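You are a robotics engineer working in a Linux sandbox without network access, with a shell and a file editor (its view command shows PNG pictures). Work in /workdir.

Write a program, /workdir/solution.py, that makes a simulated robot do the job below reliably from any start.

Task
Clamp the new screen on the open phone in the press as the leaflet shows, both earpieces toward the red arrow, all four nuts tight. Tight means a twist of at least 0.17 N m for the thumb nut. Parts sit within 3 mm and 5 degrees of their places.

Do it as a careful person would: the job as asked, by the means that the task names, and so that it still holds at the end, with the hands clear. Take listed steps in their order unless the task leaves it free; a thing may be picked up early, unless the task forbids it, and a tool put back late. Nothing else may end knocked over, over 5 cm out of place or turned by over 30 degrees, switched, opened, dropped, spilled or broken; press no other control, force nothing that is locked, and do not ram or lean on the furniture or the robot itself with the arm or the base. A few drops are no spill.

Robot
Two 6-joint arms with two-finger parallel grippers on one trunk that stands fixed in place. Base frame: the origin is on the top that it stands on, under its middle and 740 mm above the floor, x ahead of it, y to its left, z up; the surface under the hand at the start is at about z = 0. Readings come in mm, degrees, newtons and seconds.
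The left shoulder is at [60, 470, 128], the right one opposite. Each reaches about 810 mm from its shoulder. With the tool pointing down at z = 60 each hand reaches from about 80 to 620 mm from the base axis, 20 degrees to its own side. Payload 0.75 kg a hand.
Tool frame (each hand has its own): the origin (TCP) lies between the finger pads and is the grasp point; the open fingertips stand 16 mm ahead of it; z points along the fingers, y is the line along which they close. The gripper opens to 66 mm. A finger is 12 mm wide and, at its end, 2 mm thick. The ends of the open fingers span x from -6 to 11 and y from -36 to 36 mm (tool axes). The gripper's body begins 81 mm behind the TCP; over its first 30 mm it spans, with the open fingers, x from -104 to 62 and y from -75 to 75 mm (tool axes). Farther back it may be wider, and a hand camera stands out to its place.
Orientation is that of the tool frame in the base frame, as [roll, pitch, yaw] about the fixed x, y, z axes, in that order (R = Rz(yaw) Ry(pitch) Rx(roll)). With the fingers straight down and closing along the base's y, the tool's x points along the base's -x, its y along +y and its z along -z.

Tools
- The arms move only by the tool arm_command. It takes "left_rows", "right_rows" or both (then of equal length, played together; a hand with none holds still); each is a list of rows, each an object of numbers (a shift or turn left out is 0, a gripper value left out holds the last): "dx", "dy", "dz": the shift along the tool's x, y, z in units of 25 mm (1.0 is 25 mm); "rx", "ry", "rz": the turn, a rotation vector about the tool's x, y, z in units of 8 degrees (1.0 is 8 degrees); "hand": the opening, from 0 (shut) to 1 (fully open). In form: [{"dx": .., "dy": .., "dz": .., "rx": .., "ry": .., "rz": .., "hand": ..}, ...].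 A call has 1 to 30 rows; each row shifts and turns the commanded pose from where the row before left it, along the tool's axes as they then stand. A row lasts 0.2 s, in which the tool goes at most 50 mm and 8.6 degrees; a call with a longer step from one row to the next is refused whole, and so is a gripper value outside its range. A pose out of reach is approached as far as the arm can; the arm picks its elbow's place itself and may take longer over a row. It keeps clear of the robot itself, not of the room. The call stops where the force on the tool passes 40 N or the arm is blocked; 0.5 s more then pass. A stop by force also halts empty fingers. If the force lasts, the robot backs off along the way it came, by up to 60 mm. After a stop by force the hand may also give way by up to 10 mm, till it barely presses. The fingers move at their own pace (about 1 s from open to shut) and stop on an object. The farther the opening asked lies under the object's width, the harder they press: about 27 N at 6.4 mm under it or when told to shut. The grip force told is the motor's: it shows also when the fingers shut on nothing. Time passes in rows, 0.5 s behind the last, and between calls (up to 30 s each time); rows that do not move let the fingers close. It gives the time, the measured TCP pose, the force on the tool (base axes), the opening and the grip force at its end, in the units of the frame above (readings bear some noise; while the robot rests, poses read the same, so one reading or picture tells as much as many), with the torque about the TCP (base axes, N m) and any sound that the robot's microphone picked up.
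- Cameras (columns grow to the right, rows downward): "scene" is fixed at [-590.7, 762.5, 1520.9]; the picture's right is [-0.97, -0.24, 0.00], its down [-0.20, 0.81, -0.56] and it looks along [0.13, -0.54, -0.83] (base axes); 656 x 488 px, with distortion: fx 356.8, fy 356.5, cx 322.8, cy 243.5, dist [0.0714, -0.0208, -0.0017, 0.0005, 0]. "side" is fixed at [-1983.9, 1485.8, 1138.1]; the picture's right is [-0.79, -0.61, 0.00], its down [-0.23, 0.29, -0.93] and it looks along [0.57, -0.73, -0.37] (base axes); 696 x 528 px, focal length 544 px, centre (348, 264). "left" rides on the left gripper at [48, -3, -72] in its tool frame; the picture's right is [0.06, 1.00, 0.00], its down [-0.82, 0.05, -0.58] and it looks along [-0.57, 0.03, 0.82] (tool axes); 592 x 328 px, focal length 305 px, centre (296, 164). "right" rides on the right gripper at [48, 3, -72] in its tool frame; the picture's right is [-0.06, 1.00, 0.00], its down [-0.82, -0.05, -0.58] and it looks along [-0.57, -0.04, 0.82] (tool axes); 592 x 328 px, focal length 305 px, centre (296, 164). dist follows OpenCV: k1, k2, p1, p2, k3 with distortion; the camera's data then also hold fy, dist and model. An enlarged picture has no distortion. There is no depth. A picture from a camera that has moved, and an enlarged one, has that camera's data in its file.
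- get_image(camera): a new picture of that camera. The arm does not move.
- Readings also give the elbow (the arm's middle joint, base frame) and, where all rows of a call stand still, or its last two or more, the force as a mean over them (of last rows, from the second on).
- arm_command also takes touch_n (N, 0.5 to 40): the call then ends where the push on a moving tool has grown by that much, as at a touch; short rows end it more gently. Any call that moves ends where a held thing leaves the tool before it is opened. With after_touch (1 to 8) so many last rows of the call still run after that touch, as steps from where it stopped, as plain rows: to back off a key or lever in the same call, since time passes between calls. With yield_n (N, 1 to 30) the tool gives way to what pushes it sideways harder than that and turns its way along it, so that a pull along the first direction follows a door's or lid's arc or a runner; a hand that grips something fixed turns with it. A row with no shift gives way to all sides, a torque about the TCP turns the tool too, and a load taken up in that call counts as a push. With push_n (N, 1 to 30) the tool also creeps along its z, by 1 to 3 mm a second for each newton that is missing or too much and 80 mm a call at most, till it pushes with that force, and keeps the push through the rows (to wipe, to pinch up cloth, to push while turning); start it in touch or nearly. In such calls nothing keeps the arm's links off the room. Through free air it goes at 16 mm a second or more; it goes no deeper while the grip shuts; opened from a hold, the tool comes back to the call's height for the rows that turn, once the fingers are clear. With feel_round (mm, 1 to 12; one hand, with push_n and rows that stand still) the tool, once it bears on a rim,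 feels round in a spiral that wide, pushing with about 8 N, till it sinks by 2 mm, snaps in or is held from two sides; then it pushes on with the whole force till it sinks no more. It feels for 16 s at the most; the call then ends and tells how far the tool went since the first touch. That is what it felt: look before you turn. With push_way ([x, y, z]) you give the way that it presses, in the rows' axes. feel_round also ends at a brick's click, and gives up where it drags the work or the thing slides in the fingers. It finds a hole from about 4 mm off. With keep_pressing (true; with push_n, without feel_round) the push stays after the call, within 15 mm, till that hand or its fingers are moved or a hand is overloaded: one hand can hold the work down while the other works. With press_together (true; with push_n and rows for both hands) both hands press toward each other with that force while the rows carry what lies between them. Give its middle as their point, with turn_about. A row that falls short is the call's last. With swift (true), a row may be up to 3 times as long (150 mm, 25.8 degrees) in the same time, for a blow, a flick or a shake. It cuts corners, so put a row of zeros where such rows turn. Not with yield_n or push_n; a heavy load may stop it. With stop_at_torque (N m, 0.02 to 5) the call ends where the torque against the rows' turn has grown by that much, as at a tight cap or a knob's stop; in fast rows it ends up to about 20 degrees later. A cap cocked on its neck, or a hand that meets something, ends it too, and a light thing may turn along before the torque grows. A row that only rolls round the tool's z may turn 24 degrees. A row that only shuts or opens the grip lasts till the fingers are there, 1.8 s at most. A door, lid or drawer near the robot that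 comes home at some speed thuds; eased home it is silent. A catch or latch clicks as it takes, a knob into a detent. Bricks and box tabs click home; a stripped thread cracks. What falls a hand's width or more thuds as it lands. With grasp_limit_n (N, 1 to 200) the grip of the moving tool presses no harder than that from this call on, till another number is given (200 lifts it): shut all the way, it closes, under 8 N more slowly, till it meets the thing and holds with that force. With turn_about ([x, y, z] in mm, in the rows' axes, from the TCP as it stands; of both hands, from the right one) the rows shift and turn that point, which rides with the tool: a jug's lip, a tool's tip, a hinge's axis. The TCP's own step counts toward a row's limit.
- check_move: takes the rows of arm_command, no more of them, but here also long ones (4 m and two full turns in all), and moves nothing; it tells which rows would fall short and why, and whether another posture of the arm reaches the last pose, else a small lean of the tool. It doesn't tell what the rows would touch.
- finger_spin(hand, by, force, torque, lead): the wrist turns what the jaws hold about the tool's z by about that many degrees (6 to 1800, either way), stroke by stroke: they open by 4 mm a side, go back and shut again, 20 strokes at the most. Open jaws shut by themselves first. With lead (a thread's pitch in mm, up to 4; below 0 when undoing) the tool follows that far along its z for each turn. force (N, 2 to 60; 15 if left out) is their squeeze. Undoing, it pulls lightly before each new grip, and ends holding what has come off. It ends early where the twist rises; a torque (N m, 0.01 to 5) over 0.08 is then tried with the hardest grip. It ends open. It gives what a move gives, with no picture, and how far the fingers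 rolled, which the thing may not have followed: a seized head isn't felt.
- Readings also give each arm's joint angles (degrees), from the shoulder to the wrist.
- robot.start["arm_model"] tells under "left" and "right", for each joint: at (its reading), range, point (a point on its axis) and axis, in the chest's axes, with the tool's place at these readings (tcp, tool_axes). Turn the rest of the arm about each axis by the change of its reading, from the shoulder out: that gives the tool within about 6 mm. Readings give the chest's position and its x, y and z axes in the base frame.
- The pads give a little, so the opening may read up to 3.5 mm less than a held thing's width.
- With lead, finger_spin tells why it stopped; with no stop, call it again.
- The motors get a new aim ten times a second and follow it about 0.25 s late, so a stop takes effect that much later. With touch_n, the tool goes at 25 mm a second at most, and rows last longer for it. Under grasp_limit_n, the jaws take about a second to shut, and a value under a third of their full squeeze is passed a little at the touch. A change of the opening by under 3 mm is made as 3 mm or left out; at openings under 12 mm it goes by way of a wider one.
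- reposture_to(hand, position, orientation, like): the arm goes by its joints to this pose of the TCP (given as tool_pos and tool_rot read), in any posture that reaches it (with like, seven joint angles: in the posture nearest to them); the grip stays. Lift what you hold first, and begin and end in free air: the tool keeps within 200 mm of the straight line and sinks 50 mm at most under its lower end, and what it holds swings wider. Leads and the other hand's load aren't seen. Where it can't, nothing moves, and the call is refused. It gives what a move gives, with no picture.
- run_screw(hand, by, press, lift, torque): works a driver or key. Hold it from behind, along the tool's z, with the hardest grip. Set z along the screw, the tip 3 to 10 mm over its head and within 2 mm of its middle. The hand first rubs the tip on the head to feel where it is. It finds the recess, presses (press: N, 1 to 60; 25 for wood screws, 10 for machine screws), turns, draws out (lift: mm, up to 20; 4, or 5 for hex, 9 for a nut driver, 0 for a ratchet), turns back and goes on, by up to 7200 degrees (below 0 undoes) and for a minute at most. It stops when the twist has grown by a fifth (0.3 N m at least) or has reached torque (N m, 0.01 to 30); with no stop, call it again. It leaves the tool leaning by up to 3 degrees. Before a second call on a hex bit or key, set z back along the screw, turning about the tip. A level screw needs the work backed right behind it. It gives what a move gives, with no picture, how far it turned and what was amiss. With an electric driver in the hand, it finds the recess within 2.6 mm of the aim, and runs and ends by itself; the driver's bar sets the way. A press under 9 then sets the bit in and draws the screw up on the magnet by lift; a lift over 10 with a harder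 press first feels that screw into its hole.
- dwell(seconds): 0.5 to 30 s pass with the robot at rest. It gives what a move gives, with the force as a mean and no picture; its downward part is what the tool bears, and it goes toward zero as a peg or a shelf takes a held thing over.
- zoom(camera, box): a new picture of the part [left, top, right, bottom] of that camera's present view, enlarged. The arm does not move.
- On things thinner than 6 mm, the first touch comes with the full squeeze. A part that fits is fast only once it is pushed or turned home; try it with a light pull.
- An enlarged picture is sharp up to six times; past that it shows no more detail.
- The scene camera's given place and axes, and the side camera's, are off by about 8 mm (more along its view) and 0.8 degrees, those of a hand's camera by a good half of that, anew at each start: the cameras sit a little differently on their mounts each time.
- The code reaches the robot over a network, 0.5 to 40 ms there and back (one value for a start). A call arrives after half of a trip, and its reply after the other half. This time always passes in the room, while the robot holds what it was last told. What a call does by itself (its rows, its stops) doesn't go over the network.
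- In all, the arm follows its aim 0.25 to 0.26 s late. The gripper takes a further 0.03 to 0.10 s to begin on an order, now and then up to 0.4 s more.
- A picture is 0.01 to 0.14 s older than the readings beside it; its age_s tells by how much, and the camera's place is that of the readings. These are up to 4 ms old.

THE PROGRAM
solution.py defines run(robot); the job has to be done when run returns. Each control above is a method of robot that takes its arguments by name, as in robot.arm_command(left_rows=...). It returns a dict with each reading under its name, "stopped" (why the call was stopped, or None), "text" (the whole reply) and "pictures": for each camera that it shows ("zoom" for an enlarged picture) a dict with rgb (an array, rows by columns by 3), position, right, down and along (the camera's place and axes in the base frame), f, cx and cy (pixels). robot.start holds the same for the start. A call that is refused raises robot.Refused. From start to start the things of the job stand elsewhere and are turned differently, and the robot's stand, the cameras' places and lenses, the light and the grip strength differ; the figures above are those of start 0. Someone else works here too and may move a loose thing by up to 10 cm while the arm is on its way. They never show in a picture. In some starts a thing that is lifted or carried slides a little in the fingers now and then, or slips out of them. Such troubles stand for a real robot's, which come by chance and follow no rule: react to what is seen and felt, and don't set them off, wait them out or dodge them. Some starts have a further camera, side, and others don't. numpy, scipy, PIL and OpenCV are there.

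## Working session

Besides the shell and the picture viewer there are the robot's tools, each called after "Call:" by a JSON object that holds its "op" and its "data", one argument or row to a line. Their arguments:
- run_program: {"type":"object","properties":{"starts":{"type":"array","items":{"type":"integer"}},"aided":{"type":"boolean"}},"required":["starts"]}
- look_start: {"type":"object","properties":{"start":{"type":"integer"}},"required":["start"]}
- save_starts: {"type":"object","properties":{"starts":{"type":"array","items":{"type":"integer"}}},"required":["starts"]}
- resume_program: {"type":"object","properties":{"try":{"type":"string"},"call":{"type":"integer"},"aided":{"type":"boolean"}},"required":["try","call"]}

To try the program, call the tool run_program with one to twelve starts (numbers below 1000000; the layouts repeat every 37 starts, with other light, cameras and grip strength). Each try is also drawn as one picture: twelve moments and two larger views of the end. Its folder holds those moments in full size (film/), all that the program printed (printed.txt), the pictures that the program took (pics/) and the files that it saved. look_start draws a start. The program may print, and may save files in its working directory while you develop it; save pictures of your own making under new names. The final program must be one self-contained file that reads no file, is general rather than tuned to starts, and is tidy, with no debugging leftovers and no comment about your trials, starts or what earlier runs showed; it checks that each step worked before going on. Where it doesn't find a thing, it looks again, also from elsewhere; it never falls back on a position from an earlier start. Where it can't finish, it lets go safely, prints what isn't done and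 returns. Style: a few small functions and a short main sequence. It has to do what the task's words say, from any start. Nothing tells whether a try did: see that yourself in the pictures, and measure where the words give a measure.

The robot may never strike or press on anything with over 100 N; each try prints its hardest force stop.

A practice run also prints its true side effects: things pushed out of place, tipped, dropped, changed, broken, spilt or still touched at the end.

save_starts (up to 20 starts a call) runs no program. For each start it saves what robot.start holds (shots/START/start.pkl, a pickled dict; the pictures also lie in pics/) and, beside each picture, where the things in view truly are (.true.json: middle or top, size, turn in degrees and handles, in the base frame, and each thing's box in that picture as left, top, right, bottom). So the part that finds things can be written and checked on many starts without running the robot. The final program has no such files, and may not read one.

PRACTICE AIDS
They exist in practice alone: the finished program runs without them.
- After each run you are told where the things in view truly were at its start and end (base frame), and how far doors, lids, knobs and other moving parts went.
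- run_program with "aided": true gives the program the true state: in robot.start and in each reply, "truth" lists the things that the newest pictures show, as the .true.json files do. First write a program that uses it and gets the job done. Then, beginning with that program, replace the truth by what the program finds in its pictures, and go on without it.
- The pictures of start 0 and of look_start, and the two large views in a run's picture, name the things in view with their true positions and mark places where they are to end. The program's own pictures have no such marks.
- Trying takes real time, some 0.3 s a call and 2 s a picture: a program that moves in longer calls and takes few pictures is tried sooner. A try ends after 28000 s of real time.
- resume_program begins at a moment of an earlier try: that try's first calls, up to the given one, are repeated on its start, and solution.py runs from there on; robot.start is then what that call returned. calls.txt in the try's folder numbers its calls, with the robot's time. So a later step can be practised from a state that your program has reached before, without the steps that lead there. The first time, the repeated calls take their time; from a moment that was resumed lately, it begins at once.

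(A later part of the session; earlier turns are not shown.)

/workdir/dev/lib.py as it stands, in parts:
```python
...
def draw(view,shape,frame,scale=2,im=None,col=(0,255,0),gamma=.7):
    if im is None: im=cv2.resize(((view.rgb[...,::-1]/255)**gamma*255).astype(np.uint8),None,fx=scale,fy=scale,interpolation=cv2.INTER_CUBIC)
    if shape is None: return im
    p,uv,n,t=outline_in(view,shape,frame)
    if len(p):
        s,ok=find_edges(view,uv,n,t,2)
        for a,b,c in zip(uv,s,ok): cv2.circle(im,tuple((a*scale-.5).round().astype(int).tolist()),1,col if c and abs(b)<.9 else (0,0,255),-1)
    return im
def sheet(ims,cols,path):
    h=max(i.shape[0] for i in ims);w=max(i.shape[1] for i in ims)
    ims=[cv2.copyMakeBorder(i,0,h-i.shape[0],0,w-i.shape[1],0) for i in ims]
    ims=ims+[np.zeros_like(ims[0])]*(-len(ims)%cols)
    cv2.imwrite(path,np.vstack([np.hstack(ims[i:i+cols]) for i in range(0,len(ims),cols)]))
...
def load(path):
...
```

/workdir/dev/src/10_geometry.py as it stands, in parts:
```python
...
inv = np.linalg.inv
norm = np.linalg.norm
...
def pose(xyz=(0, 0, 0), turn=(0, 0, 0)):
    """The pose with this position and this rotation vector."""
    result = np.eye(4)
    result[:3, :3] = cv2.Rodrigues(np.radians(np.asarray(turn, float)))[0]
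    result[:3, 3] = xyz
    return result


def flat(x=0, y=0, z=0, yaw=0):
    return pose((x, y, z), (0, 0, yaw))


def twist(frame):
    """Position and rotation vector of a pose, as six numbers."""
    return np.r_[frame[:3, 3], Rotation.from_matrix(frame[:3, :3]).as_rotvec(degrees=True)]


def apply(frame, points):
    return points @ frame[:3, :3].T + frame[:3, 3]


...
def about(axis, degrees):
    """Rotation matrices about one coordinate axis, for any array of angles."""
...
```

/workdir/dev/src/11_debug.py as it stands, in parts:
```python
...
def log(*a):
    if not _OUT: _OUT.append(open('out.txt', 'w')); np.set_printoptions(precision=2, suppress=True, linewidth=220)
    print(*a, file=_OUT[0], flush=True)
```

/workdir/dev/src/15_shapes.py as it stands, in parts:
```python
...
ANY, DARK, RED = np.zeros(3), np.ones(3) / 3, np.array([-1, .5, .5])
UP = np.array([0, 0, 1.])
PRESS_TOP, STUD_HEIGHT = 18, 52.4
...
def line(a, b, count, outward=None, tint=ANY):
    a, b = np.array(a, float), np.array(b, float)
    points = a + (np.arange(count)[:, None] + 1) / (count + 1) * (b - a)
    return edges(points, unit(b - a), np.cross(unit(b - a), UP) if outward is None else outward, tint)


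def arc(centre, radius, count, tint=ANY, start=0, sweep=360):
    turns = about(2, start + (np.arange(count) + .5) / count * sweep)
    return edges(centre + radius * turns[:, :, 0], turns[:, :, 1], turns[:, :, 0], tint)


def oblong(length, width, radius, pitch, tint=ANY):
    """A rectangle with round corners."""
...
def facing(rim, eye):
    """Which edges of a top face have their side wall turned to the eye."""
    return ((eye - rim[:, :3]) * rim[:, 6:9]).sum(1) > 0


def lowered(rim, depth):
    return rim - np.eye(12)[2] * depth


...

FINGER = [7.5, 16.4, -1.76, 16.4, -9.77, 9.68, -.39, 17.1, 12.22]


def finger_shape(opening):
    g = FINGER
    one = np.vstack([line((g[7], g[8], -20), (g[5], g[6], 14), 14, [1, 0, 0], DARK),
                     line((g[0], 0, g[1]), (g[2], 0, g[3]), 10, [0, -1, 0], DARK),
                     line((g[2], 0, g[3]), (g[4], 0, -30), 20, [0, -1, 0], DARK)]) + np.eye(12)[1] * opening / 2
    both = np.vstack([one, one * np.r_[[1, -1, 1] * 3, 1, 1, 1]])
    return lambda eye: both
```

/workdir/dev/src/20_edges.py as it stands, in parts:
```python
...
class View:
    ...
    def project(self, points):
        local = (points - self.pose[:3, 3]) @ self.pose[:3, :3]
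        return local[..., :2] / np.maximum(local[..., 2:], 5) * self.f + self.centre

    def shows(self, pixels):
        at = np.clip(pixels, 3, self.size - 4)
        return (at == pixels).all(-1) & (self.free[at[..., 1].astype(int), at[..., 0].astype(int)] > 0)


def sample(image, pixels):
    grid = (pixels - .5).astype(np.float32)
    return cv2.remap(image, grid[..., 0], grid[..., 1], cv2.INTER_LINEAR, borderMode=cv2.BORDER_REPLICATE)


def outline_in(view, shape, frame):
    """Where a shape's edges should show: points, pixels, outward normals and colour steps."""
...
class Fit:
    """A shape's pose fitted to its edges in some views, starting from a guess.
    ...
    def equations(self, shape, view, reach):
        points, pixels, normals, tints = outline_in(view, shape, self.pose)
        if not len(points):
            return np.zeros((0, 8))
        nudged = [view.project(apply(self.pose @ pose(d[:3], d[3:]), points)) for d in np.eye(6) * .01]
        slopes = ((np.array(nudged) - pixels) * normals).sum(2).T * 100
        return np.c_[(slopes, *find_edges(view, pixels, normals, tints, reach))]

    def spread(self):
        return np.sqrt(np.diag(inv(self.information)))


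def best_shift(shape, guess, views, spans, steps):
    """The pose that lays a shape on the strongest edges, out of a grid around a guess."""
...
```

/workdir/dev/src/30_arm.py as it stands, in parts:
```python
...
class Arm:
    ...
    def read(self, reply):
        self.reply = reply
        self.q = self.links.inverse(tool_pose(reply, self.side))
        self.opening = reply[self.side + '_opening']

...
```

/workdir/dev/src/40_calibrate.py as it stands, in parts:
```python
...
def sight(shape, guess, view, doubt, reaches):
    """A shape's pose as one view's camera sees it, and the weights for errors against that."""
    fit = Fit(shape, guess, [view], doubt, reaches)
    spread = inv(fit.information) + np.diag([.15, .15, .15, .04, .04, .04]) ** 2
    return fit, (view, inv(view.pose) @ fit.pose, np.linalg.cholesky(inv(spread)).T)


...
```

View /workdir/pics/a.png

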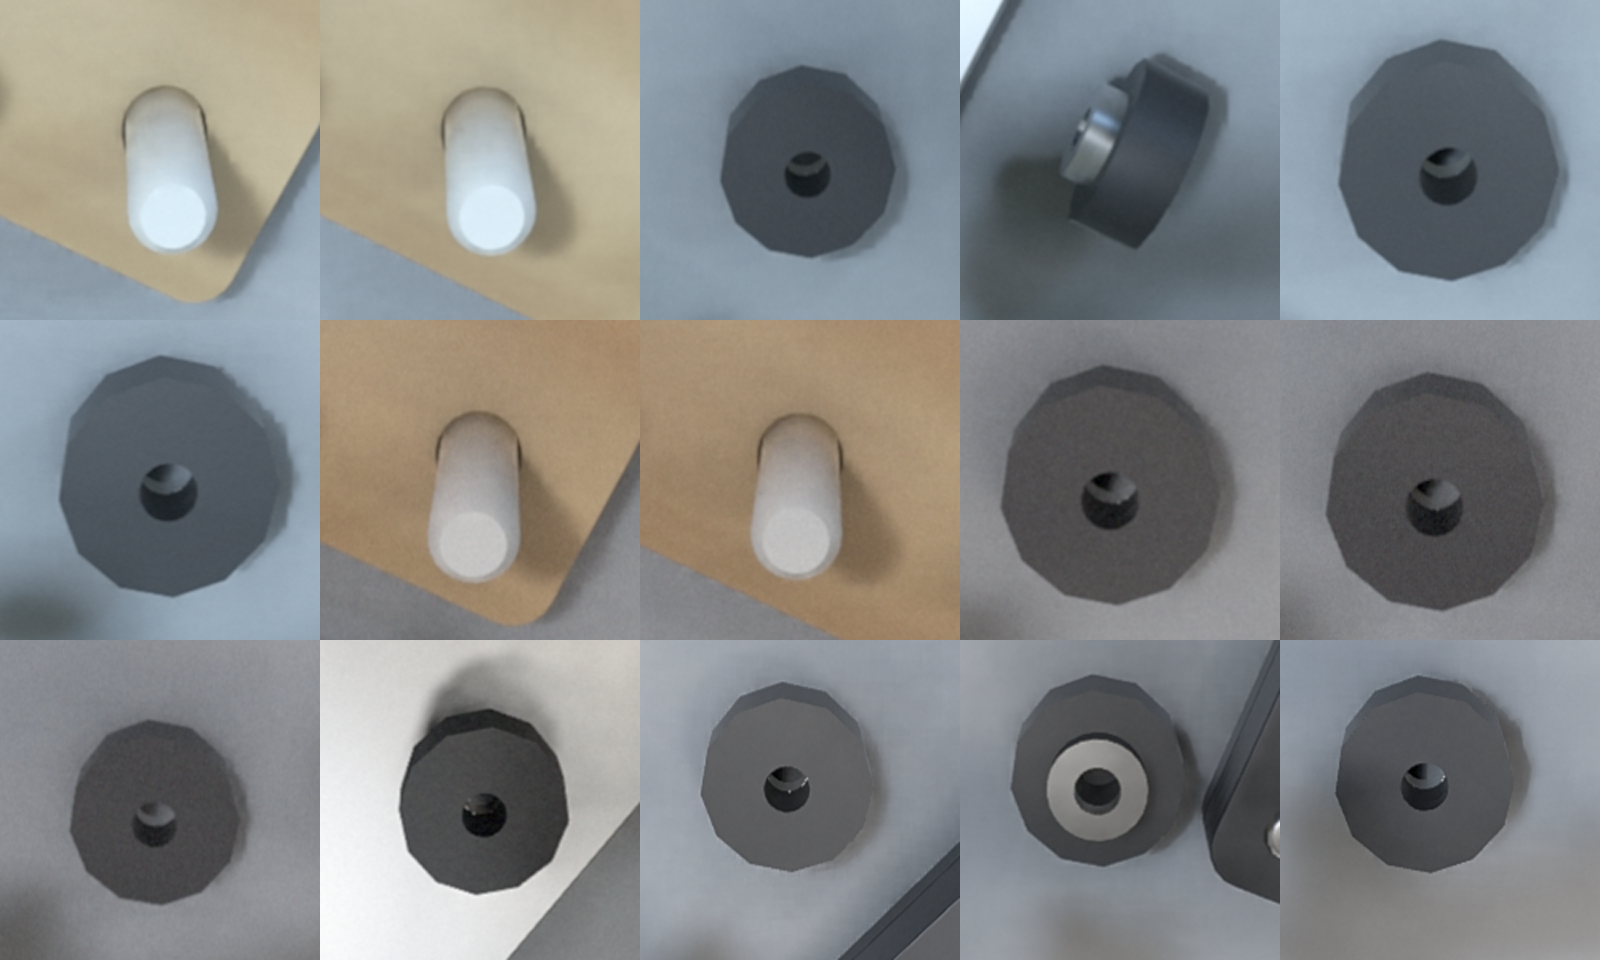

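```bash
cd /workdir/dev; cat > src/16_parts.py <<'EOF'


def prism(rim, height):
    """The outline of a convex prism under a rim."""
    up = np.eye(12)[8]
    return lambda eye: np.vstack([rim[facing(rim, eye) != (eye[2] > 0)] + up,
                                  lowered(rim[facing(rim, eye) != (eye[2] < -height)], height) - up])


def flanks(eye, radius, top, bottom, count, tint):
    """The two lines along which a cylinder's wall turns out of sight."""
    angle = np.degrees(np.arctan2(eye[1], eye[0]) + np.arccos(min(radius / norm(eye[:2]), 1)) * np.array([1, -1]))
    return np.vstack([line(radius * out + top * UP, radius * out + bottom * UP, count, out, tint)
                      for out in about(2, angle)[:, :, 0]])


def slab_shape(height, tint, size=(122, 58, 8)):
    return prism(oblong(*size, 3, tint), height)


def bar_shape(g=(90, 18, 2, 32.8, 3.6)):
    body = prism(oblong(*g[:3], 2, YELLOW), 10)
    holes = np.vstack([arc((x, 0, 0), g[4], 14, DARK) for x in (g[3], -g[3])])
    return lambda eye: np.vstack([body(eye), holes])


def nut_shape(g=(12.5, 9, 7, 3.2)):
    corners = g[0] * about(2, np.arange(12) * 30)[:, :, 0]
    head = prism(np.vstack([line(corners[i - 1], corners[i], 4, tint=DARK) for i in range(12)]), g[1])
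    bore, collar = arc((0, 0, 0), g[3], 16), arc((0, 0, -14), g[2], 24)

    def shape(eye):
        parts = [head(eye)]
        slope = (eye[2] + 7) / norm(eye)
        if slope > .3:
            parts.append(bore)
        if slope < -.3:
            parts += [collar, lowered(bore, 14)]
        if abs(slope) < .6:
            parts += [flanks(eye, g[0] - .2, 0, -g[1], 6, DARK), flanks(eye, g[2], -g[1] - 2, -14, 3, ANY)]
        if abs(slope) <= .3:
            parts.append(collar[facing(collar, eye) != (slope < 0)])
        return np.vstack(parts)
    return shape


def pin_shape(length, g=(5, 3.6, 2)):
    body = prism(arc((0, 0, 0), g[0], 24), length - g[2])
    return lambda eye: np.vstack([lowered(body(eye + g[2] * UP), g[2]), arc((0, 0, 0), g[1], 16),
                                  flanks(eye, g[0], -g[2], -length, 14, ANY)])
EOF
sed -i 's/^ANY, DARK, RED = .*/ANY, DARK = np.zeros(3), np.ones(3) \/ 3\nRED, GREEN, BLUE, YELLOW = np.array([[-1, .5, .5], [.5, -1, .5], [.7, 0, -.7], [-.5, -.5, 1]])/' src/15_shapes.py
cat > b3.py <<'EOF'
from lib import *
SH={'press bed':slab_shape(8,RED),'open phone':slab_shape(8,BLUE),'new screen':slab_shape(3,-DARK),'press pad':slab_shape(8,GREEN),'pressure plate':slab_shape(8,ANY),'clamp bar':bar_shape(),'thumb nut':nut_shape(),'guide pin':pin_shape(34)}
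def truth_pose(t):
    y=t['yaw']+(90 if t['name']=='clamp bar' else 0)
    if t['tilt']==90: return pose(t['centre'])@flat(yaw=y)@pose(turn=(0,90,0))@flat(z=7)
    return pose(t['centre'])@flat(yaw=y)@pose(turn=(t['tilt'],0,0))@flat(z=t['size'][2]/2)
if __name__=='__main__':
  for st in (0,3,13):
    D,A,un=load(f'../runs/012_start{st}/log.pkl');ims=[]
    for t,v,z in D['cl']:
        if t['tilt']==90:continue
        v=un(z or v);P=truth_pose(t);s=SH[t['name']]
        g=best_shift(s,P,[v],(7,7,0,0,0,15 if 'nut' in t['name'] else 0),(.5,.5,1,1,1,3))
        f=Fit(s,g,[v],(5,5,5,2,2,10))
        print(st,t['name'],f.pose[:3,3]-P[:3,3],twist(inv(P)@f.pose)[3:],round(f.match,2),f.count,f.spread())
        ims.append(draw(v,s,f.pose,1))
    sheet(ims,3,f'../pics/a{st}.png')
EOF
python b3.py
```

```text
0 press bed [-1.51  1.16 -3.86] [-0.07 -0.73  0.17] 1.0 75.0 [0.64 0.11 0.36 0.85 0.79 0.17]
0 open phone [-1.08 -1.18 -6.32] [-0.37 -0.38 -0.04] 0.91 68.0 [0.6  0.11 0.35 0.85 0.78 0.16]
0 new screen [-1.17  1.04 -2.63] [0.06 0.13 0.07] 1.0 75.0 [0.52 0.1  0.29 0.82 0.64 0.13]
0 press pad [-1.17  0.88 -2.72] [-0.1   0.52  0.01] 1.0 75.0 [0.57 0.11 0.37 0.81 0.72 0.15]
0 pressure plate [ 0.43  0.09 -4.17] [0.35 0.22 0.52] 1.0 75.0 [0.59 0.11 0.35 0.89 0.74 0.15]
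0 guide pin [ 0.11  1.28 -2.22] [1.38 1.01 0.01] 0.9 61.0 [ 0.22  0.32  0.94  0.26  0.21 10.  ]
0 guide pin [ 0.07  1.12 -1.69] [1.2  0.94 0.  ] 0.94 64.0 [ 0.22  0.31  0.92  0.27  0.22 10.  ]
0 clamp bar [-0.28  0.95 -3.77] [-0.01 -1.17 -0.29] 1.0 99.0 [0.28 0.06 0.82 1.93 1.31 0.15]
0 clamp bar [ 0.63  1.69 -5.4 ] [-0.19 -2.15 -0.38] 1.0 102.0 [0.27 0.06 0.8  1.87 0.89 0.14]
0 thumb nut [-0.66  0.72  0.17] [ 0.38 -0.42  0.65] 0.98 63.0 [0.11 0.14 0.4  0.79 0.78 1.25]
0 thumb nut [-0.81  0.42  0.76] [-0.09  0.61  0.33] 0.92 59.0 [0.05 0.14 0.35 0.71 0.67 1.14]
0 thumb nut [-1.15  0.63  0.96] [0.71 0.41 0.31] 0.83 53.0 [0.14 0.06 0.33 0.66 0.72 1.05]
3 press bed [ 2.23 -0.28 -2.29] [ 0.03 -0.85 -0.14] 1.0 76.0 [0.7  0.11 0.38 0.84 0.81 0.18]
3 open phone [ 1.61 -2.27 -4.9 ] [-0.28 -0.26 -0.15] 0.9 71.0 [0.73 0.11 0.45 1.01 0.81 0.16]
3 new screen [ 1.72 -1.31 -1.85] [ 0.28  0.22 -0.1 ] 1.0 75.0 [0.57 0.1  0.34 0.82 0.67 0.15]
3 press pad [ 1.45 -0.72 -1.58] [ 0.09  0.25 -0.18] 1.0 76.0 [0.66 0.1  0.38 0.82 0.76 0.16]
3 pressure plate [-0.16 -2.43 -5.71] [-0.19 -0.11  0.02] 1.0 77.0 [0.58 0.1  0.36 0.9  0.66 0.15]
3 guide pin [ 0.84  0.07 -0.86] [1.21 0.41 0.  ] 0.94 64.0 [ 0.11  0.27  0.71  0.24  0.16 10.  ]
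3 guide pin [ 1.02  0.38 -1.53] [1.3  0.43 0.  ] 0.91 62.0 [ 0.13  0.3   0.85  0.28  0.18 10.  ]
3 clamp bar [ 1.11  2.81 -6.86] [-0.24  0.74 -0.47] 0.92 95.0 [0.77 0.06 0.81 1.87 1.33 0.15]
3 clamp bar [ 0.59  1.16 -4.37] [ 0.37 -0.85  0.51] 0.98 103.0 [0.43 0.06 0.8  1.78 0.63 0.15]
3 thumb nut [ 0.63 -0.66  0.43] [ 0.02 -0.21 -0.32] 0.84 54.0 [0.07 0.14 0.32 0.73 0.82 1.04]
3 thumb nut [ 0.83 -0.02  0.87] [-0.25 -0.05 -1.08] 0.86 55.0 [0.13 0.06 0.31 0.73 0.71 1.04]
3 thumb nut [ 1.31 -0.11  1.2 ] [-0.34 -0.08  0.36] 0.94 60.0 [0.15 0.12 0.38 0.93 0.96 1.3 ]
3 thumb nut [ 0.46  0.09 -0.63] [-0.23  0.25 -0.23] 0.92 59.0 [0.14 0.14 0.4  0.79 0.92 1.35]
13 press bed [ 0.88 -3.57 -1.65] [ 0.43 -0.55  0.41] 0.99 72.0 [0.54 0.11 0.31 0.83 0.69 0.15]
13 open phone [ 0.99 -4.73 -4.41] [-0.38  1.04 -0.45] 0.91 68.0 [0.75 0.13 0.47 0.96 0.9  0.18]
13 new screen [ 0.84 -3.51 -1.75] [ 0.02  0.11 -0.17] 1.0 75.0 [0.53 0.1  0.29 0.8  0.64 0.14]
13 press pad [ 0.75 -3.59 -1.1 ] [ 0.06  0.41 -0.25] 1.0 75.0 [0.55 0.1  0.3  0.75 0.64 0.14]
13 pressure plate [ 1.8  -1.71 -4.89] [ 0.08 -0.03  0.08] 0.87 65.0 [0.72 0.11 0.35 0.9  0.9  0.2 ]
13 guide pin [-1.26 -3.77 -2.27] [ 0.47 -0.03  0.  ] 0.93 63.0 [ 0.11  0.24  0.76  0.23  0.16 10.  ]
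13 guide pin [-1.48 -4.09 -2.03] [1.39 0.54 0.  ] 0.94 64.0 [ 0.12  0.26  0.77  0.26  0.16 10.  ]
13 clamp bar [ 0.01 -2.83 -6.63] [-0.23  1.22  0.11] 0.94 94.0 [0.62 0.06 0.91 1.87 1.2  0.16]
13 clamp bar [-1.6  -4.11 -4.35] [ 0.11 -1.14  0.3 ] 0.99 99.0 [0.28 0.08 1.02 1.85 1.04 0.17]
13 thumb nut [-1.43 -3.62 -0.55] [-0.01 -0.29 -0.13] 0.94 60.0 [0.13 0.11 0.4  0.85 0.84 1.27]
13 thumb nut [-1.9  -3.98  0.63] [-0.37  0.   -0.23] 0.78 69.0 [0.08 0.12 0.42 0.43 0.43 1.29]
13 thumb nut [-3.03 -3.07 -0.5 ] [0.2  0.16 0.02] 0.89 57.0 [0.08 0.15 0.39 0.88 0.8  1.27]
```

View /workdir/pics/a13.png

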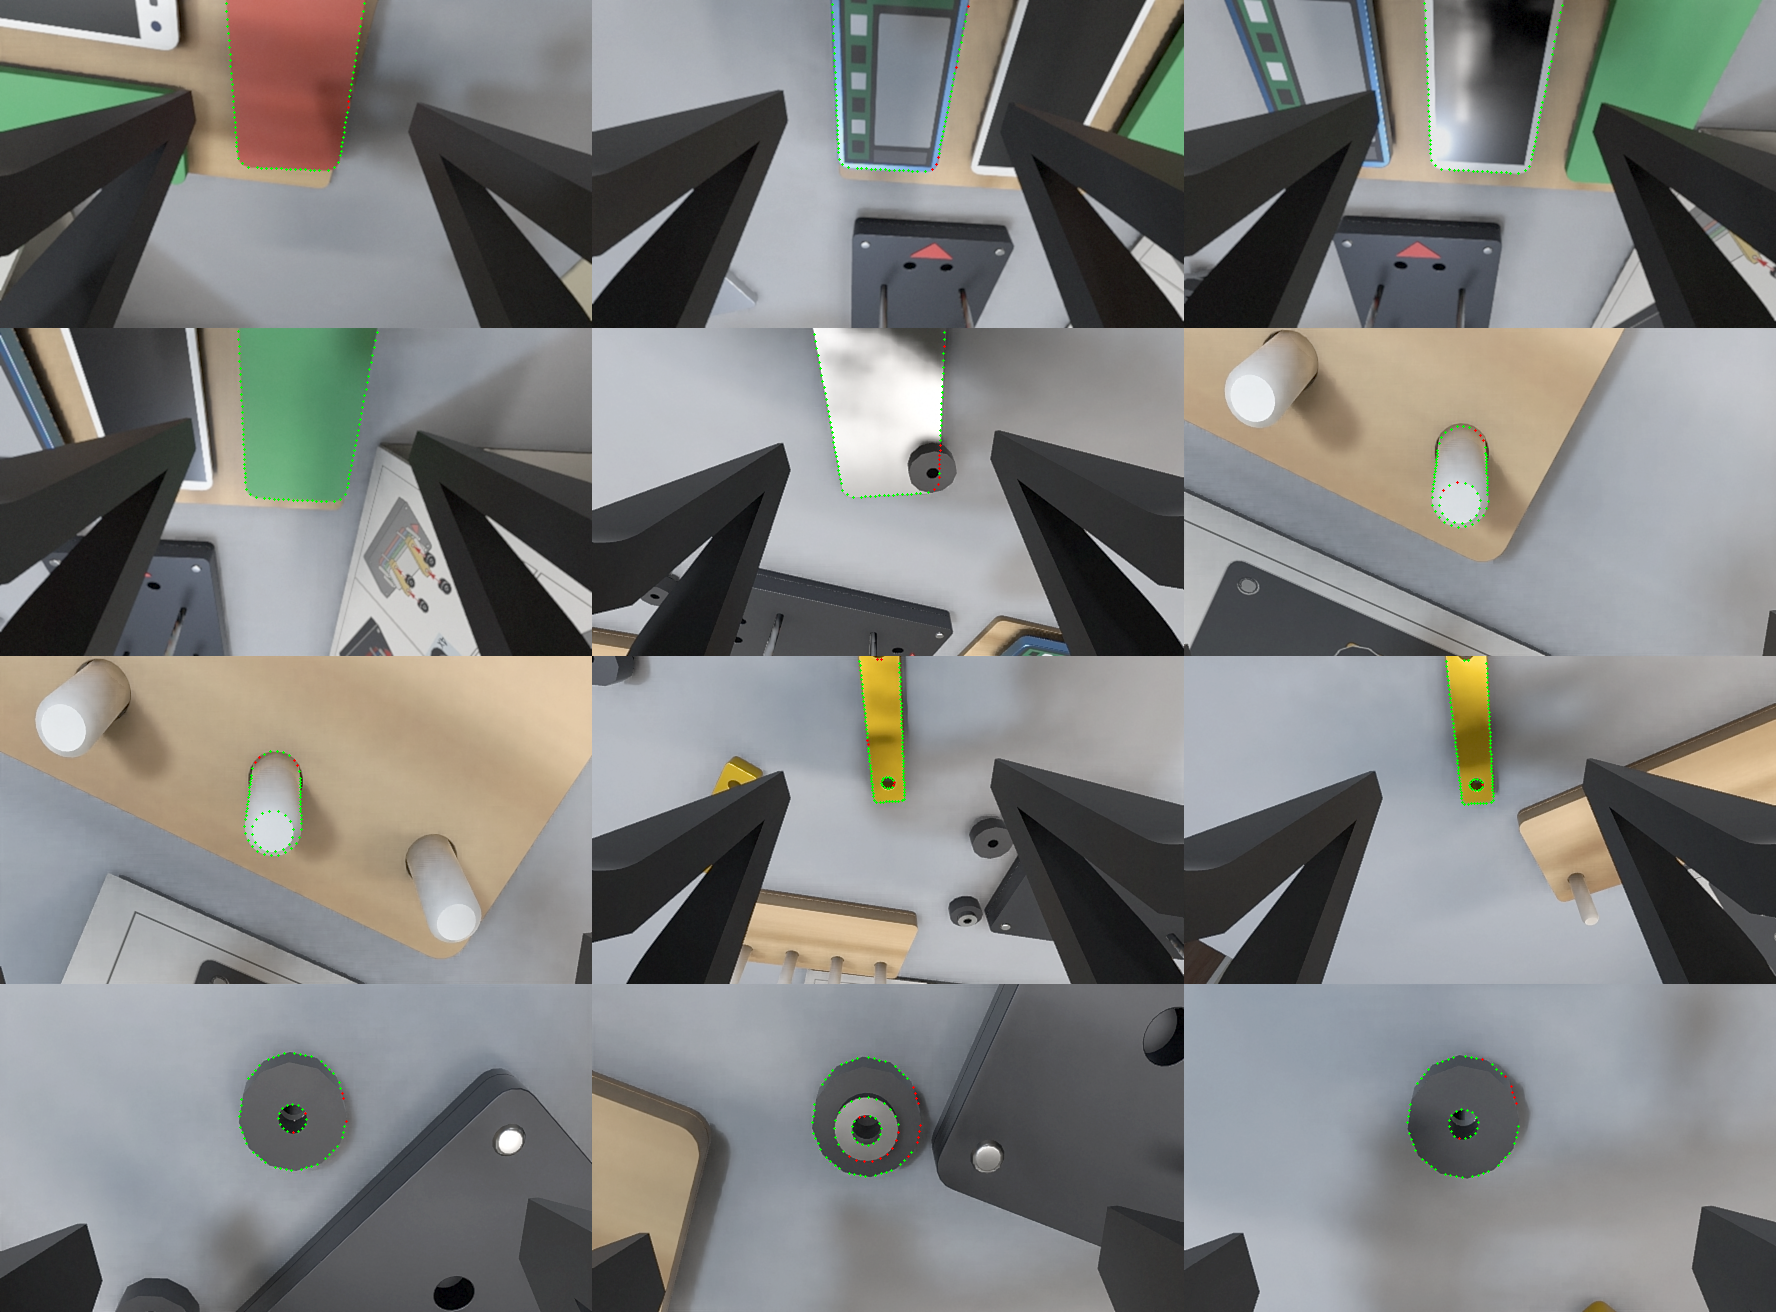

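```bash
cd /workdir/dev; cat > b4.py <<'EOF'
from lib import *
def mosaic(views,z,px=1.):
    X,Y=np.meshgrid(np.arange(-100,720,px),np.arange(-640,560,px),indexing='ij')
    P=np.stack([X,Y,X*0+z],-1);S=0;W=1e-9
    for v in views:
        uv=v.project(P);d=(P-v.pose[:3,3]);w=v.shows(uv)*(d@v.pose[:3,2]>50)*(abs(d[...,2])/norm(d,axis=-1))**6
        S=S+sample(v.rgb,uv)*w[...,None];W=W+w
    return (S/W[...,None])[::-1,::-1]
if __name__=='__main__':
  for st in (0,3,13):
    D,A,un=load(f'../runs/012_start{st}/log.pkl')
    V=[un(p) for p in D['sv']]
    m=mosaic(V,8);cv2.imwrite(f'../pics/m{st}.png',((m[...,::-1]/255)**.8*255).astype(np.uint8))
    sheet([draw(v,None,None,.8) for v in V],3,f'../pics/sv{st}.png')
EOF
python b4.py
```

```text
(no output)
```

View /workdir/pics/m0.png

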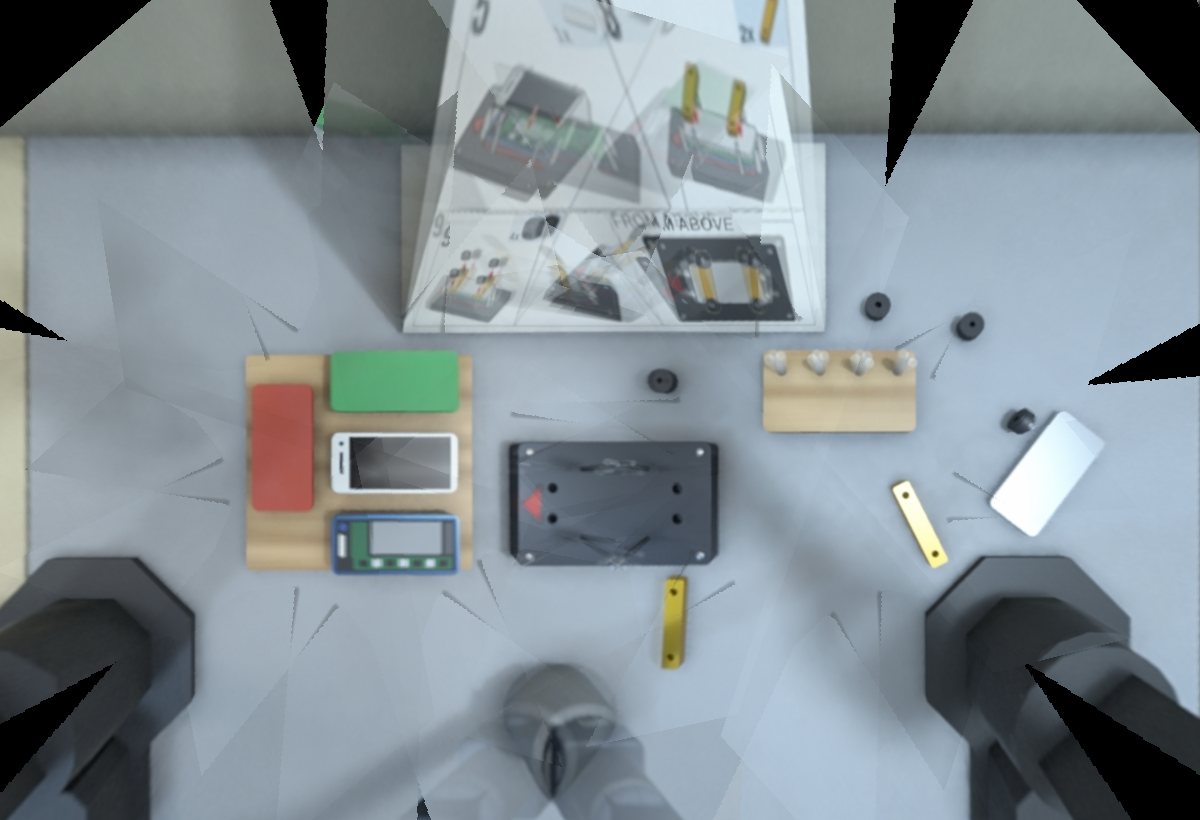

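View /workdir/pics/sv3.png

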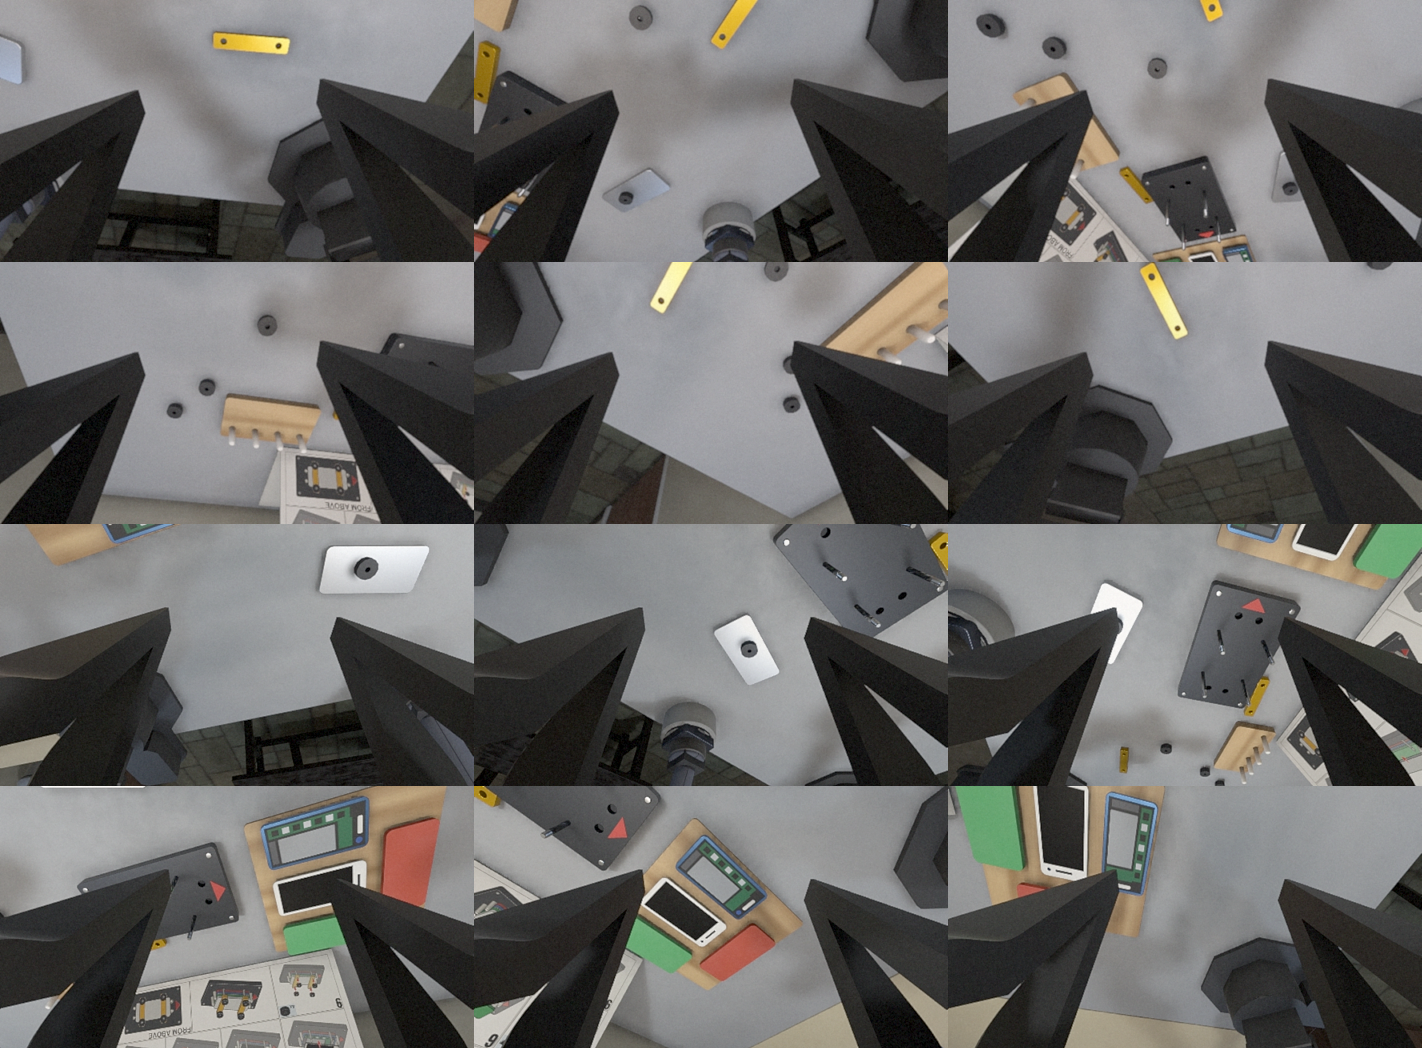

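```bash
cd /workdir/dev; cat > b5.py <<'EOF'
from lib import *
# tray, rack, leaflet, pole dimensions by multi-view fit
def fitdims(make,g0,P,V,doubt,steps,it=3):
    g=np.array(g0,float)
    for r in (6,4,2.5,2,2):
        f=Fit(make(g),P,V,doubt,(r,));P=f.pose
        rows=[]
        for v in V:
            E=f.equations(make(g),v,r)
            if not len(E):continue
            p,uv,n,t=outline_in(v,make(g),P);eye=apply(inv(P),v.pose[:3,3]);A=make(g)(eye);seen=v.shows(v.project(apply(P,A[:,:3])))
            cols=[]
            for k in range(len(g)):
                B=make(g+np.eye(len(g))[k]*.001)(eye)
                cols.append(((v.project(apply(P,B[seen,:3]))-uv)*n).sum(1)*1000 if B.shape==A.shape else np.zeros(len(uv)))
            rows.append(np.c_[E[:,:6],np.array(cols).T,E[:,6:]])
        R=np.vstack(rows);J=R[:,:-2];s=R[:,-2];x=np.zeros(J.shape[1]);pr=np.diag(1/np.r_[doubt,steps]**2)
        for w in r*np.array([.7,.5,.35,.25,.2]):
            W=R[:,-1]/(1+((s-J@x)/w)**2)**2;H=J.T@(J*W[:,None])+pr;x=np.linalg.solve(H,J.T@(W*s))
        g=g+x[6:];P=P@pose(x[:3],x[3:6])
    return g,P,np.sqrt(np.diag(inv(H)))[6:],f.match
if __name__=='__main__':
  for st in (0,3,13):
    D,A,un=load(f'../runs/012_start{st}/log.pkl');V=[un(p) for p in D['sv']+D['cv']];pr=D['press']
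    top=lambda g:(lambda eye,r=oblong(g[0],g[1],6,4,YELLOW):r[~facing(r,eye)])
    for name,P,g in(('tray',flat(pr[0,3]+41,pr[1,3]+256,12),(210,220)),('rack',flat(pr[0,3]+105,pr[1,3]-226,12),(78,150))):
        P=best_shift(top(g),P,V,(9,9,0,0,0,0),(1,1,1,1,1,1))
        g,P,s,m=fitdims(top,g,P,V,(5,5,5,.1,.1,2),(5,5));print(st,name,g,twist(P),twist(inv(pr)@P),m)
EOF
python b5.py; python - <<'EOF'
import cv2,glob
ims=[cv2.imread(f'/workdir/runs/012_start3/pics/000_{c}.png') for c in('scene',)]
import os
print(os.listdir('/workdir/pics')[:80])
EOF
```

```text
0 tray [210.07 215.4 ] [258.3  200.7   19.43  -0.59  -0.17   0.04] [255.6  -40.93   3.43  -0.59   0.33 -90.03] 0.5122669283611384
0 rack [ 79.62 149.62] [ 327.79 -279.9    12.43   -0.07   -0.04    0.08] [-225.09 -109.79   -3.57   -0.08    0.02  -90.  ] 0.9088541666666666
3 tray [209.19 217.59] [405.83 293.49  19.58   0.4   -0.01   0.48] [249.83 -36.74   3.58   0.31  -0.32 -89.4 ] 0.26552462526766596
3 rack [ 79.4  150.67] [ 477.9  -181.14   12.22   -0.06   -0.07   -0.14] [-224.64 -109.85   -3.78   -0.1    -0.01  -90.02] 0.6517571884984026
13 tray [220.17 230.08] [408.78 195.51   3.77   0.29  -0.15  -0.35] [254.94 -40.11 -12.23   0.11  -0.35 -90.12] 0.5379939209726444
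13 rack [ 79.65 149.68] [ 476.59 -284.82   11.51    0.08   -0.11   -0.29] [-225.11 -109.86   -4.49   -0.02   -0.15  -90.05] 0.7779783393501805
['a3.png', 'm2.png', 'm0.png', 'cl0.png', 'a.png', 'cl13.png', 'sv0.png', 'sv13.png', 'cl3.png', 'sv3.png', 'm1.png', 'a0.png', 'm13.png', 'fr.png', 'cz13.png', 'cz3.png', 'm3.png', 'cz0.png', 'm.png', 'a13.png']
```

```bash
cd /workdir/dev; cat > b6.py <<'EOF'
from lib import *
ims=[]
for st in (0,13):
    D,A,un=load(f'../runs/012_start{st}/log.pkl');V=[un(p) for p in D['sv']+D['cv']];pr=D['press']
    c=pr[:3,3]+[41,200,0]
    for v in V:
        d=c-v.pose[:3,3];uv=v.project(c)
        if (uv>10).all() and (uv<v.size-10).all() and abs(d[2])/norm(d)<.8:
            im=cv2.getRectSubPix(v.rgb,(260,150),tuple(uv))[...,::-1]
            ims.append(cv2.resize(((im/255)**.7*255).astype(np.uint8),None,fx=2.3,fy=2.3,interpolation=cv2.INTER_CUBIC))
print(len(ims));sheet(ims[:9],3,'../pics/a.png')
EOF
python b6.py
```

```text
14
```

View /workdir/pics/a.png

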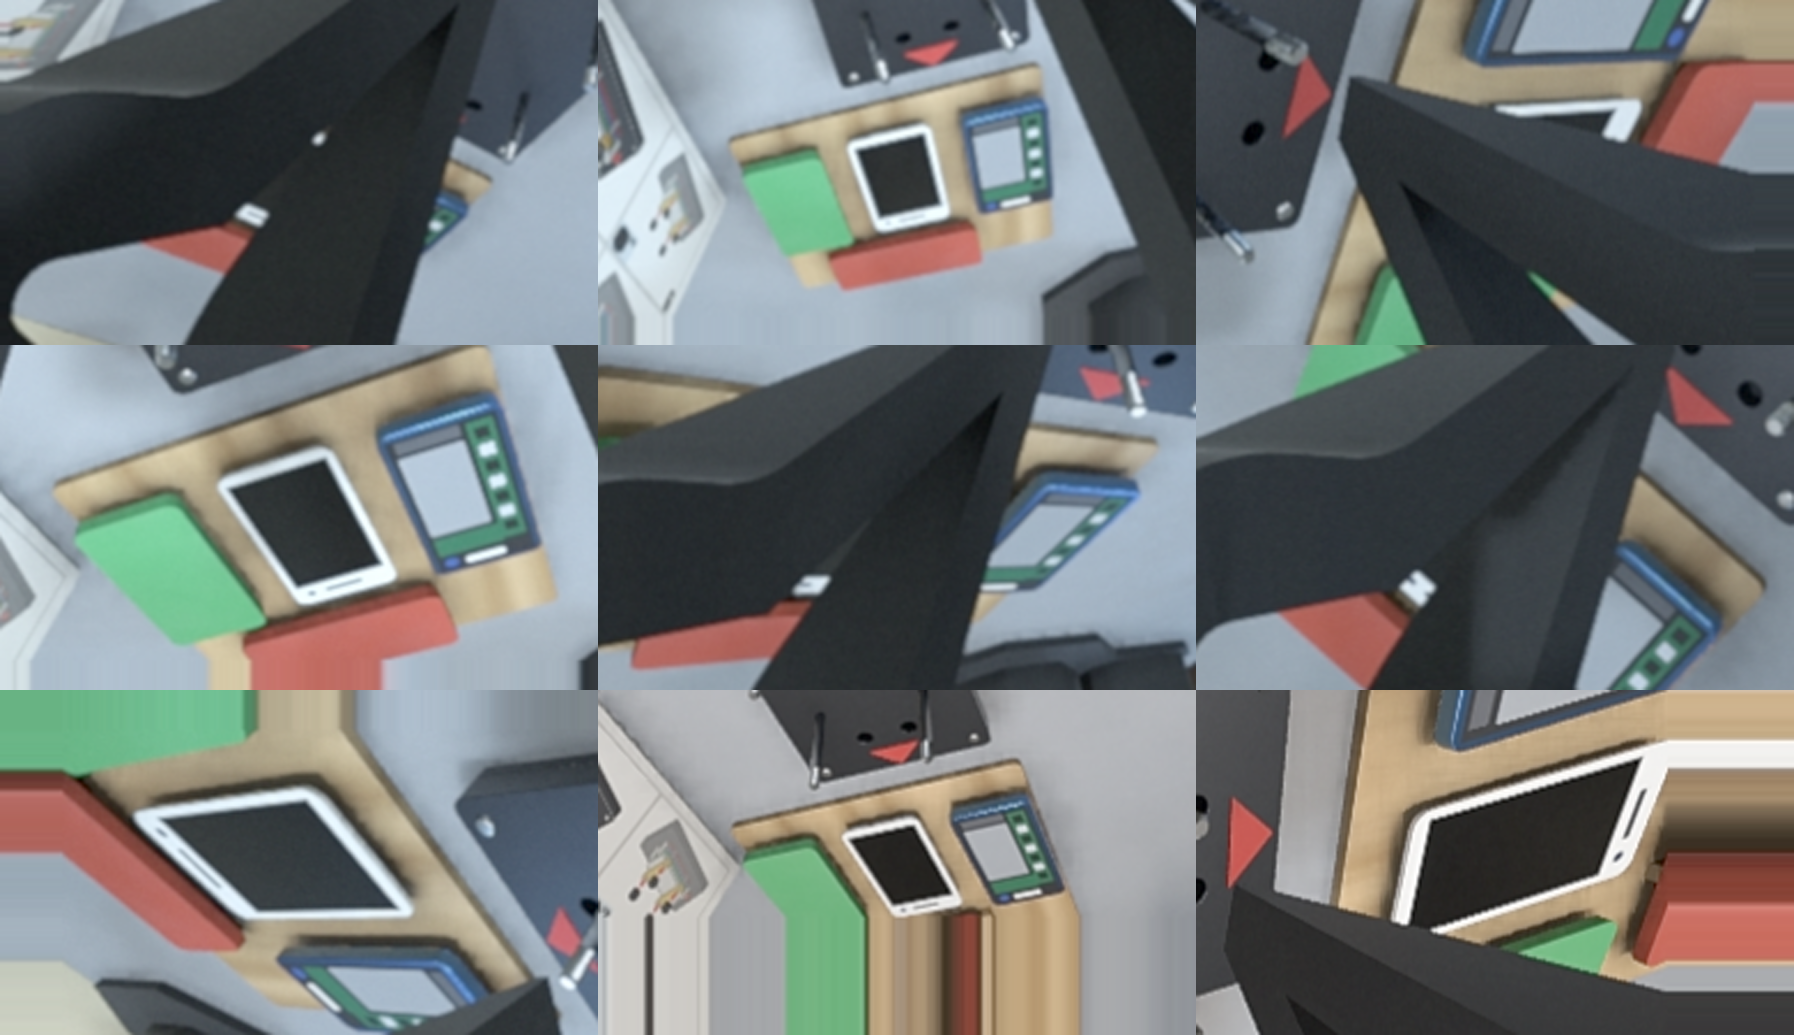

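```bash
cd /workdir/dev; cat > src/50_world.py <<'EOF'


# ---------------------------------------------------------------- things and the room they take

class Kind:
    """A kind of thing: its size, its looks, and how it is gripped."""

    def __init__(self, name, size, radius, shape=None, turns=(0, 180), hold=0, bite=0):
        self.name, self.size, self.radius, self.shape = name, np.array(size, float), radius, shape
        self.turns = np.array([flat(yaw=turn) for turn in turns])  # the turns that leave it the same
        self.hold, self.bite = hold, bite  # depth of the grip's middle, and how far the fingertips go past it


ROUND = range(0, 360, 30)
PIN = Kind('guide pin', (10, 10, 44), 5, pin_shape(34), ROUND, 12, 10)
BED = Kind('bed', (122, 58, 8), 8, slab_shape(8, RED), hold=3, bite=3.8)
PHONE = Kind('phone', (122, 58, 8), 8, slab_shape(8, BLUE), [0], 3, 3.8)
SCREEN = Kind('screen', (122, 58, 3), 8, slab_shape(3, -DARK), [0], 1.5, 3)
PAD = Kind('pad', (122, 58, 8), 8, slab_shape(8, GREEN), hold=3, bite=3.8)
PLATE = Kind('pressure plate', (122, 58, 8), 8, slab_shape(8, ANY), hold=3, bite=3.8)
BAR = Kind('clamp bar', (90, 18, 10), 2, bar_shape(), hold=4, bite=4.5)
NUT = Kind('thumb nut', (25, 25, 14), 12.5, nut_shape(), range(15, 360, 30), 4.5, 6.5)
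PRESS = Kind('press', (200, 120, PRESS_TOP), 6.5, press_shape, [0])
STUD = Kind('stud', (6, 6, STUD_HEIGHT), 3)
RACK = Kind('rack', (150, 80, 14), 6)
TRAY = Kind('tray', (230, 220, 6), 6)
LEAFLET = Kind('leaflet', (420, 328, 10), 0)
TABLE = Kind('table', (4000, 4000, 100), 0)


class Thing:
    def __init__(self, kind, frame):
        self.kind, self.pose, self.seated = kind, frame, False

    def distance(self, points):
        """How far points are outside the thing (below zero: inside)."""
        half, radius = self.kind.size / 2, self.kind.radius
        beyond = abs(apply(inv(self.pose), points) + half * UP) - half + [radius, radius, 0]
        beside = norm(np.maximum(beyond[..., :2], 0), axis=-1) + np.minimum(beyond[..., :2].max(-1), 0) - radius
        return np.hypot(np.maximum(beside, 0), np.maximum(beyond[..., 2], 0)) + np.minimum(np.maximum(beside, beyond[..., 2]), 0)

    def points(self, margin=0):
        """Points on and in the box around the thing."""
        half = self.kind.size / 2
        return apply(self.pose, lattice(-half - margin, half + margin, 9) - half * UP)


def lattice(low, high, pitch):
    axes = [np.linspace(a, b, 2 + int((b - a) / pitch)) for a, b in zip(low, high)]
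    return np.stack(np.meshgrid(*axes), -1).reshape(-1, 3)


def post(x, y, radius, height):
    return Thing(Kind('post', (2 * radius, 2 * radius, height), radius), flat(x, y, height))


TIP, PAD_MIDDLE = 16.4, 1.5
FINGER_SECTIONS = np.array([[-81, -40, 35, 42], [-45, -24, 28, 24], [-20, -9, 18, 13], [TIP, -5, 9, 2.5]])  # z, x, x, thickness
FINGER = np.vstack([lattice((back, 0, z), (front, thickness, z), 4 if z > -40 else 10) for z in np.r_[TIP:-40:-4, -40:-81:-10]
                    for back, front, thickness in [[np.interp(z, *FINGER_SECTIONS[:, [0, k]].T) for k in (1, 2, 3)]]])
HAND = np.vstack([lattice((-108, -79, -111), (66, 79, -77), 18), lattice((32, -20, -77), (66, 20, -54), 18),
                  lattice((-45, -45, -240), (45, 45, -130), 30)])


def hand_points(opening):
    finger = FINGER + [0, opening / 2, 0]
    return np.vstack([finger, finger * [1, -1, 1], HAND])


def clearance(points, obstacles):
    """The least distance of points from the obstacles, up to 20 mm."""
    middle = points.mean(0)
    near = norm(points - middle, axis=1).max() + 20
    return min([thing.distance(points).min() for thing in obstacles if thing.distance(middle) < near] + [20])
EOF
python - <<'EOF'
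import re
p='/workdir/dev/src/15_shapes.py';s=open(p).read()
a=s.index('FINGER = [7.5');s=s[:a]+'''def finger_shape(opening):
    one = np.vstack([line((17.1, 12.2, -20), (9.7, -.4, 14), 14, [1, 0, 0], DARK),
                     line((7.5, 0, 16.4), (-1.8, 0, 16.4), 10, [0, -1, 0], DARK),
                     line((-1.8, 0, 16.4), (-9.8, 0, -30), 20, [0, -1, 0], DARK)]) + np.eye(12)[1] * opening / 2
    both = np.vstack([one, one * np.r_[[1, -1, 1] * 3, 1, 1, 1]])
    return lambda eye: both
'''
open(p,'w').write(s)
EOF
cat > b7.py <<'EOF'
from lib import *
print(FINGER.shape,HAND.shape)
D,A,un=load(f'../runs/012_start0/log.pkl');V=[un(p) for p in D['sv']+D['cv']]
print(D['start']['arm_model']['left'])
ims=[]
for v in V:
    uv=v.project(np.array([0,0,60.]))
    if v.shows(uv):
        im=draw(v,None,None,1.5)
        for z,r in((0,45),(50,45),(100,30),(150,30),(200,30)):
            cv2.polylines(im,[(v.project(arc((0,0,z),r,24)[:,:3])*1.5).astype(np.int32)],True,(0,255,0))
        ims.append(im)
    uv=v.project(np.array([100,-430,20.]))
    if v.shows(uv):
        im=draw(v,None,None,1.5)
        for z,r in((20,106),(80,70),(130,60)):
            cv2.polylines(im,[(v.project(arc((60,-470,z),r,24)[:,:3])*1.5).astype(np.int32)],True,(0,255,0))
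        ims.append(im)
sheet(ims[:6],2,'../pics/a.png')
EOF
python b7.py
```

```text
(1508, 3) (491, 3)
{'at': [-0.11, -4.03, 0.0, 92.93, 0.03, 91.71, -0.18], 'range': [[-175.0, 175.0], [-104.0, 70.0], [0.0, 0.0], [2.0, 178.0], [-175.0, 175.0], [-105.0, 126.0], [-175.0, 175.0]], 'point': [[60.0, 470.0, -48.0], [60.0, 470.0, 0.0], [60.0, 470.0, 0.0], [98.3, 470.1, 303.5], [298.3, 470.4, 307.3], [398.2, 470.6, 309.2], [397.1, 470.6, 204.5]], 'axis': [[0.0, 0.0, -1.0], [-0.0018, 1.0, 0.0], [0.0, 0.0, 0.0], [-0.0018, 1.0, 0.0], [-0.9998, -0.0018, -0.0192], [-0.0018, 1.0, -0.0006], [0.0106, 0.0006, 0.9999]], 'slides': [False, False, False, False, False, False, False], 'tcp': [396.2, 470.5, 109.5], 'tool_axes': [[-1.0, 0.0006, 0.0098], [0.0006, 1.0, -0.0006], [-0.0098, -0.0006, -1.0]]}
```

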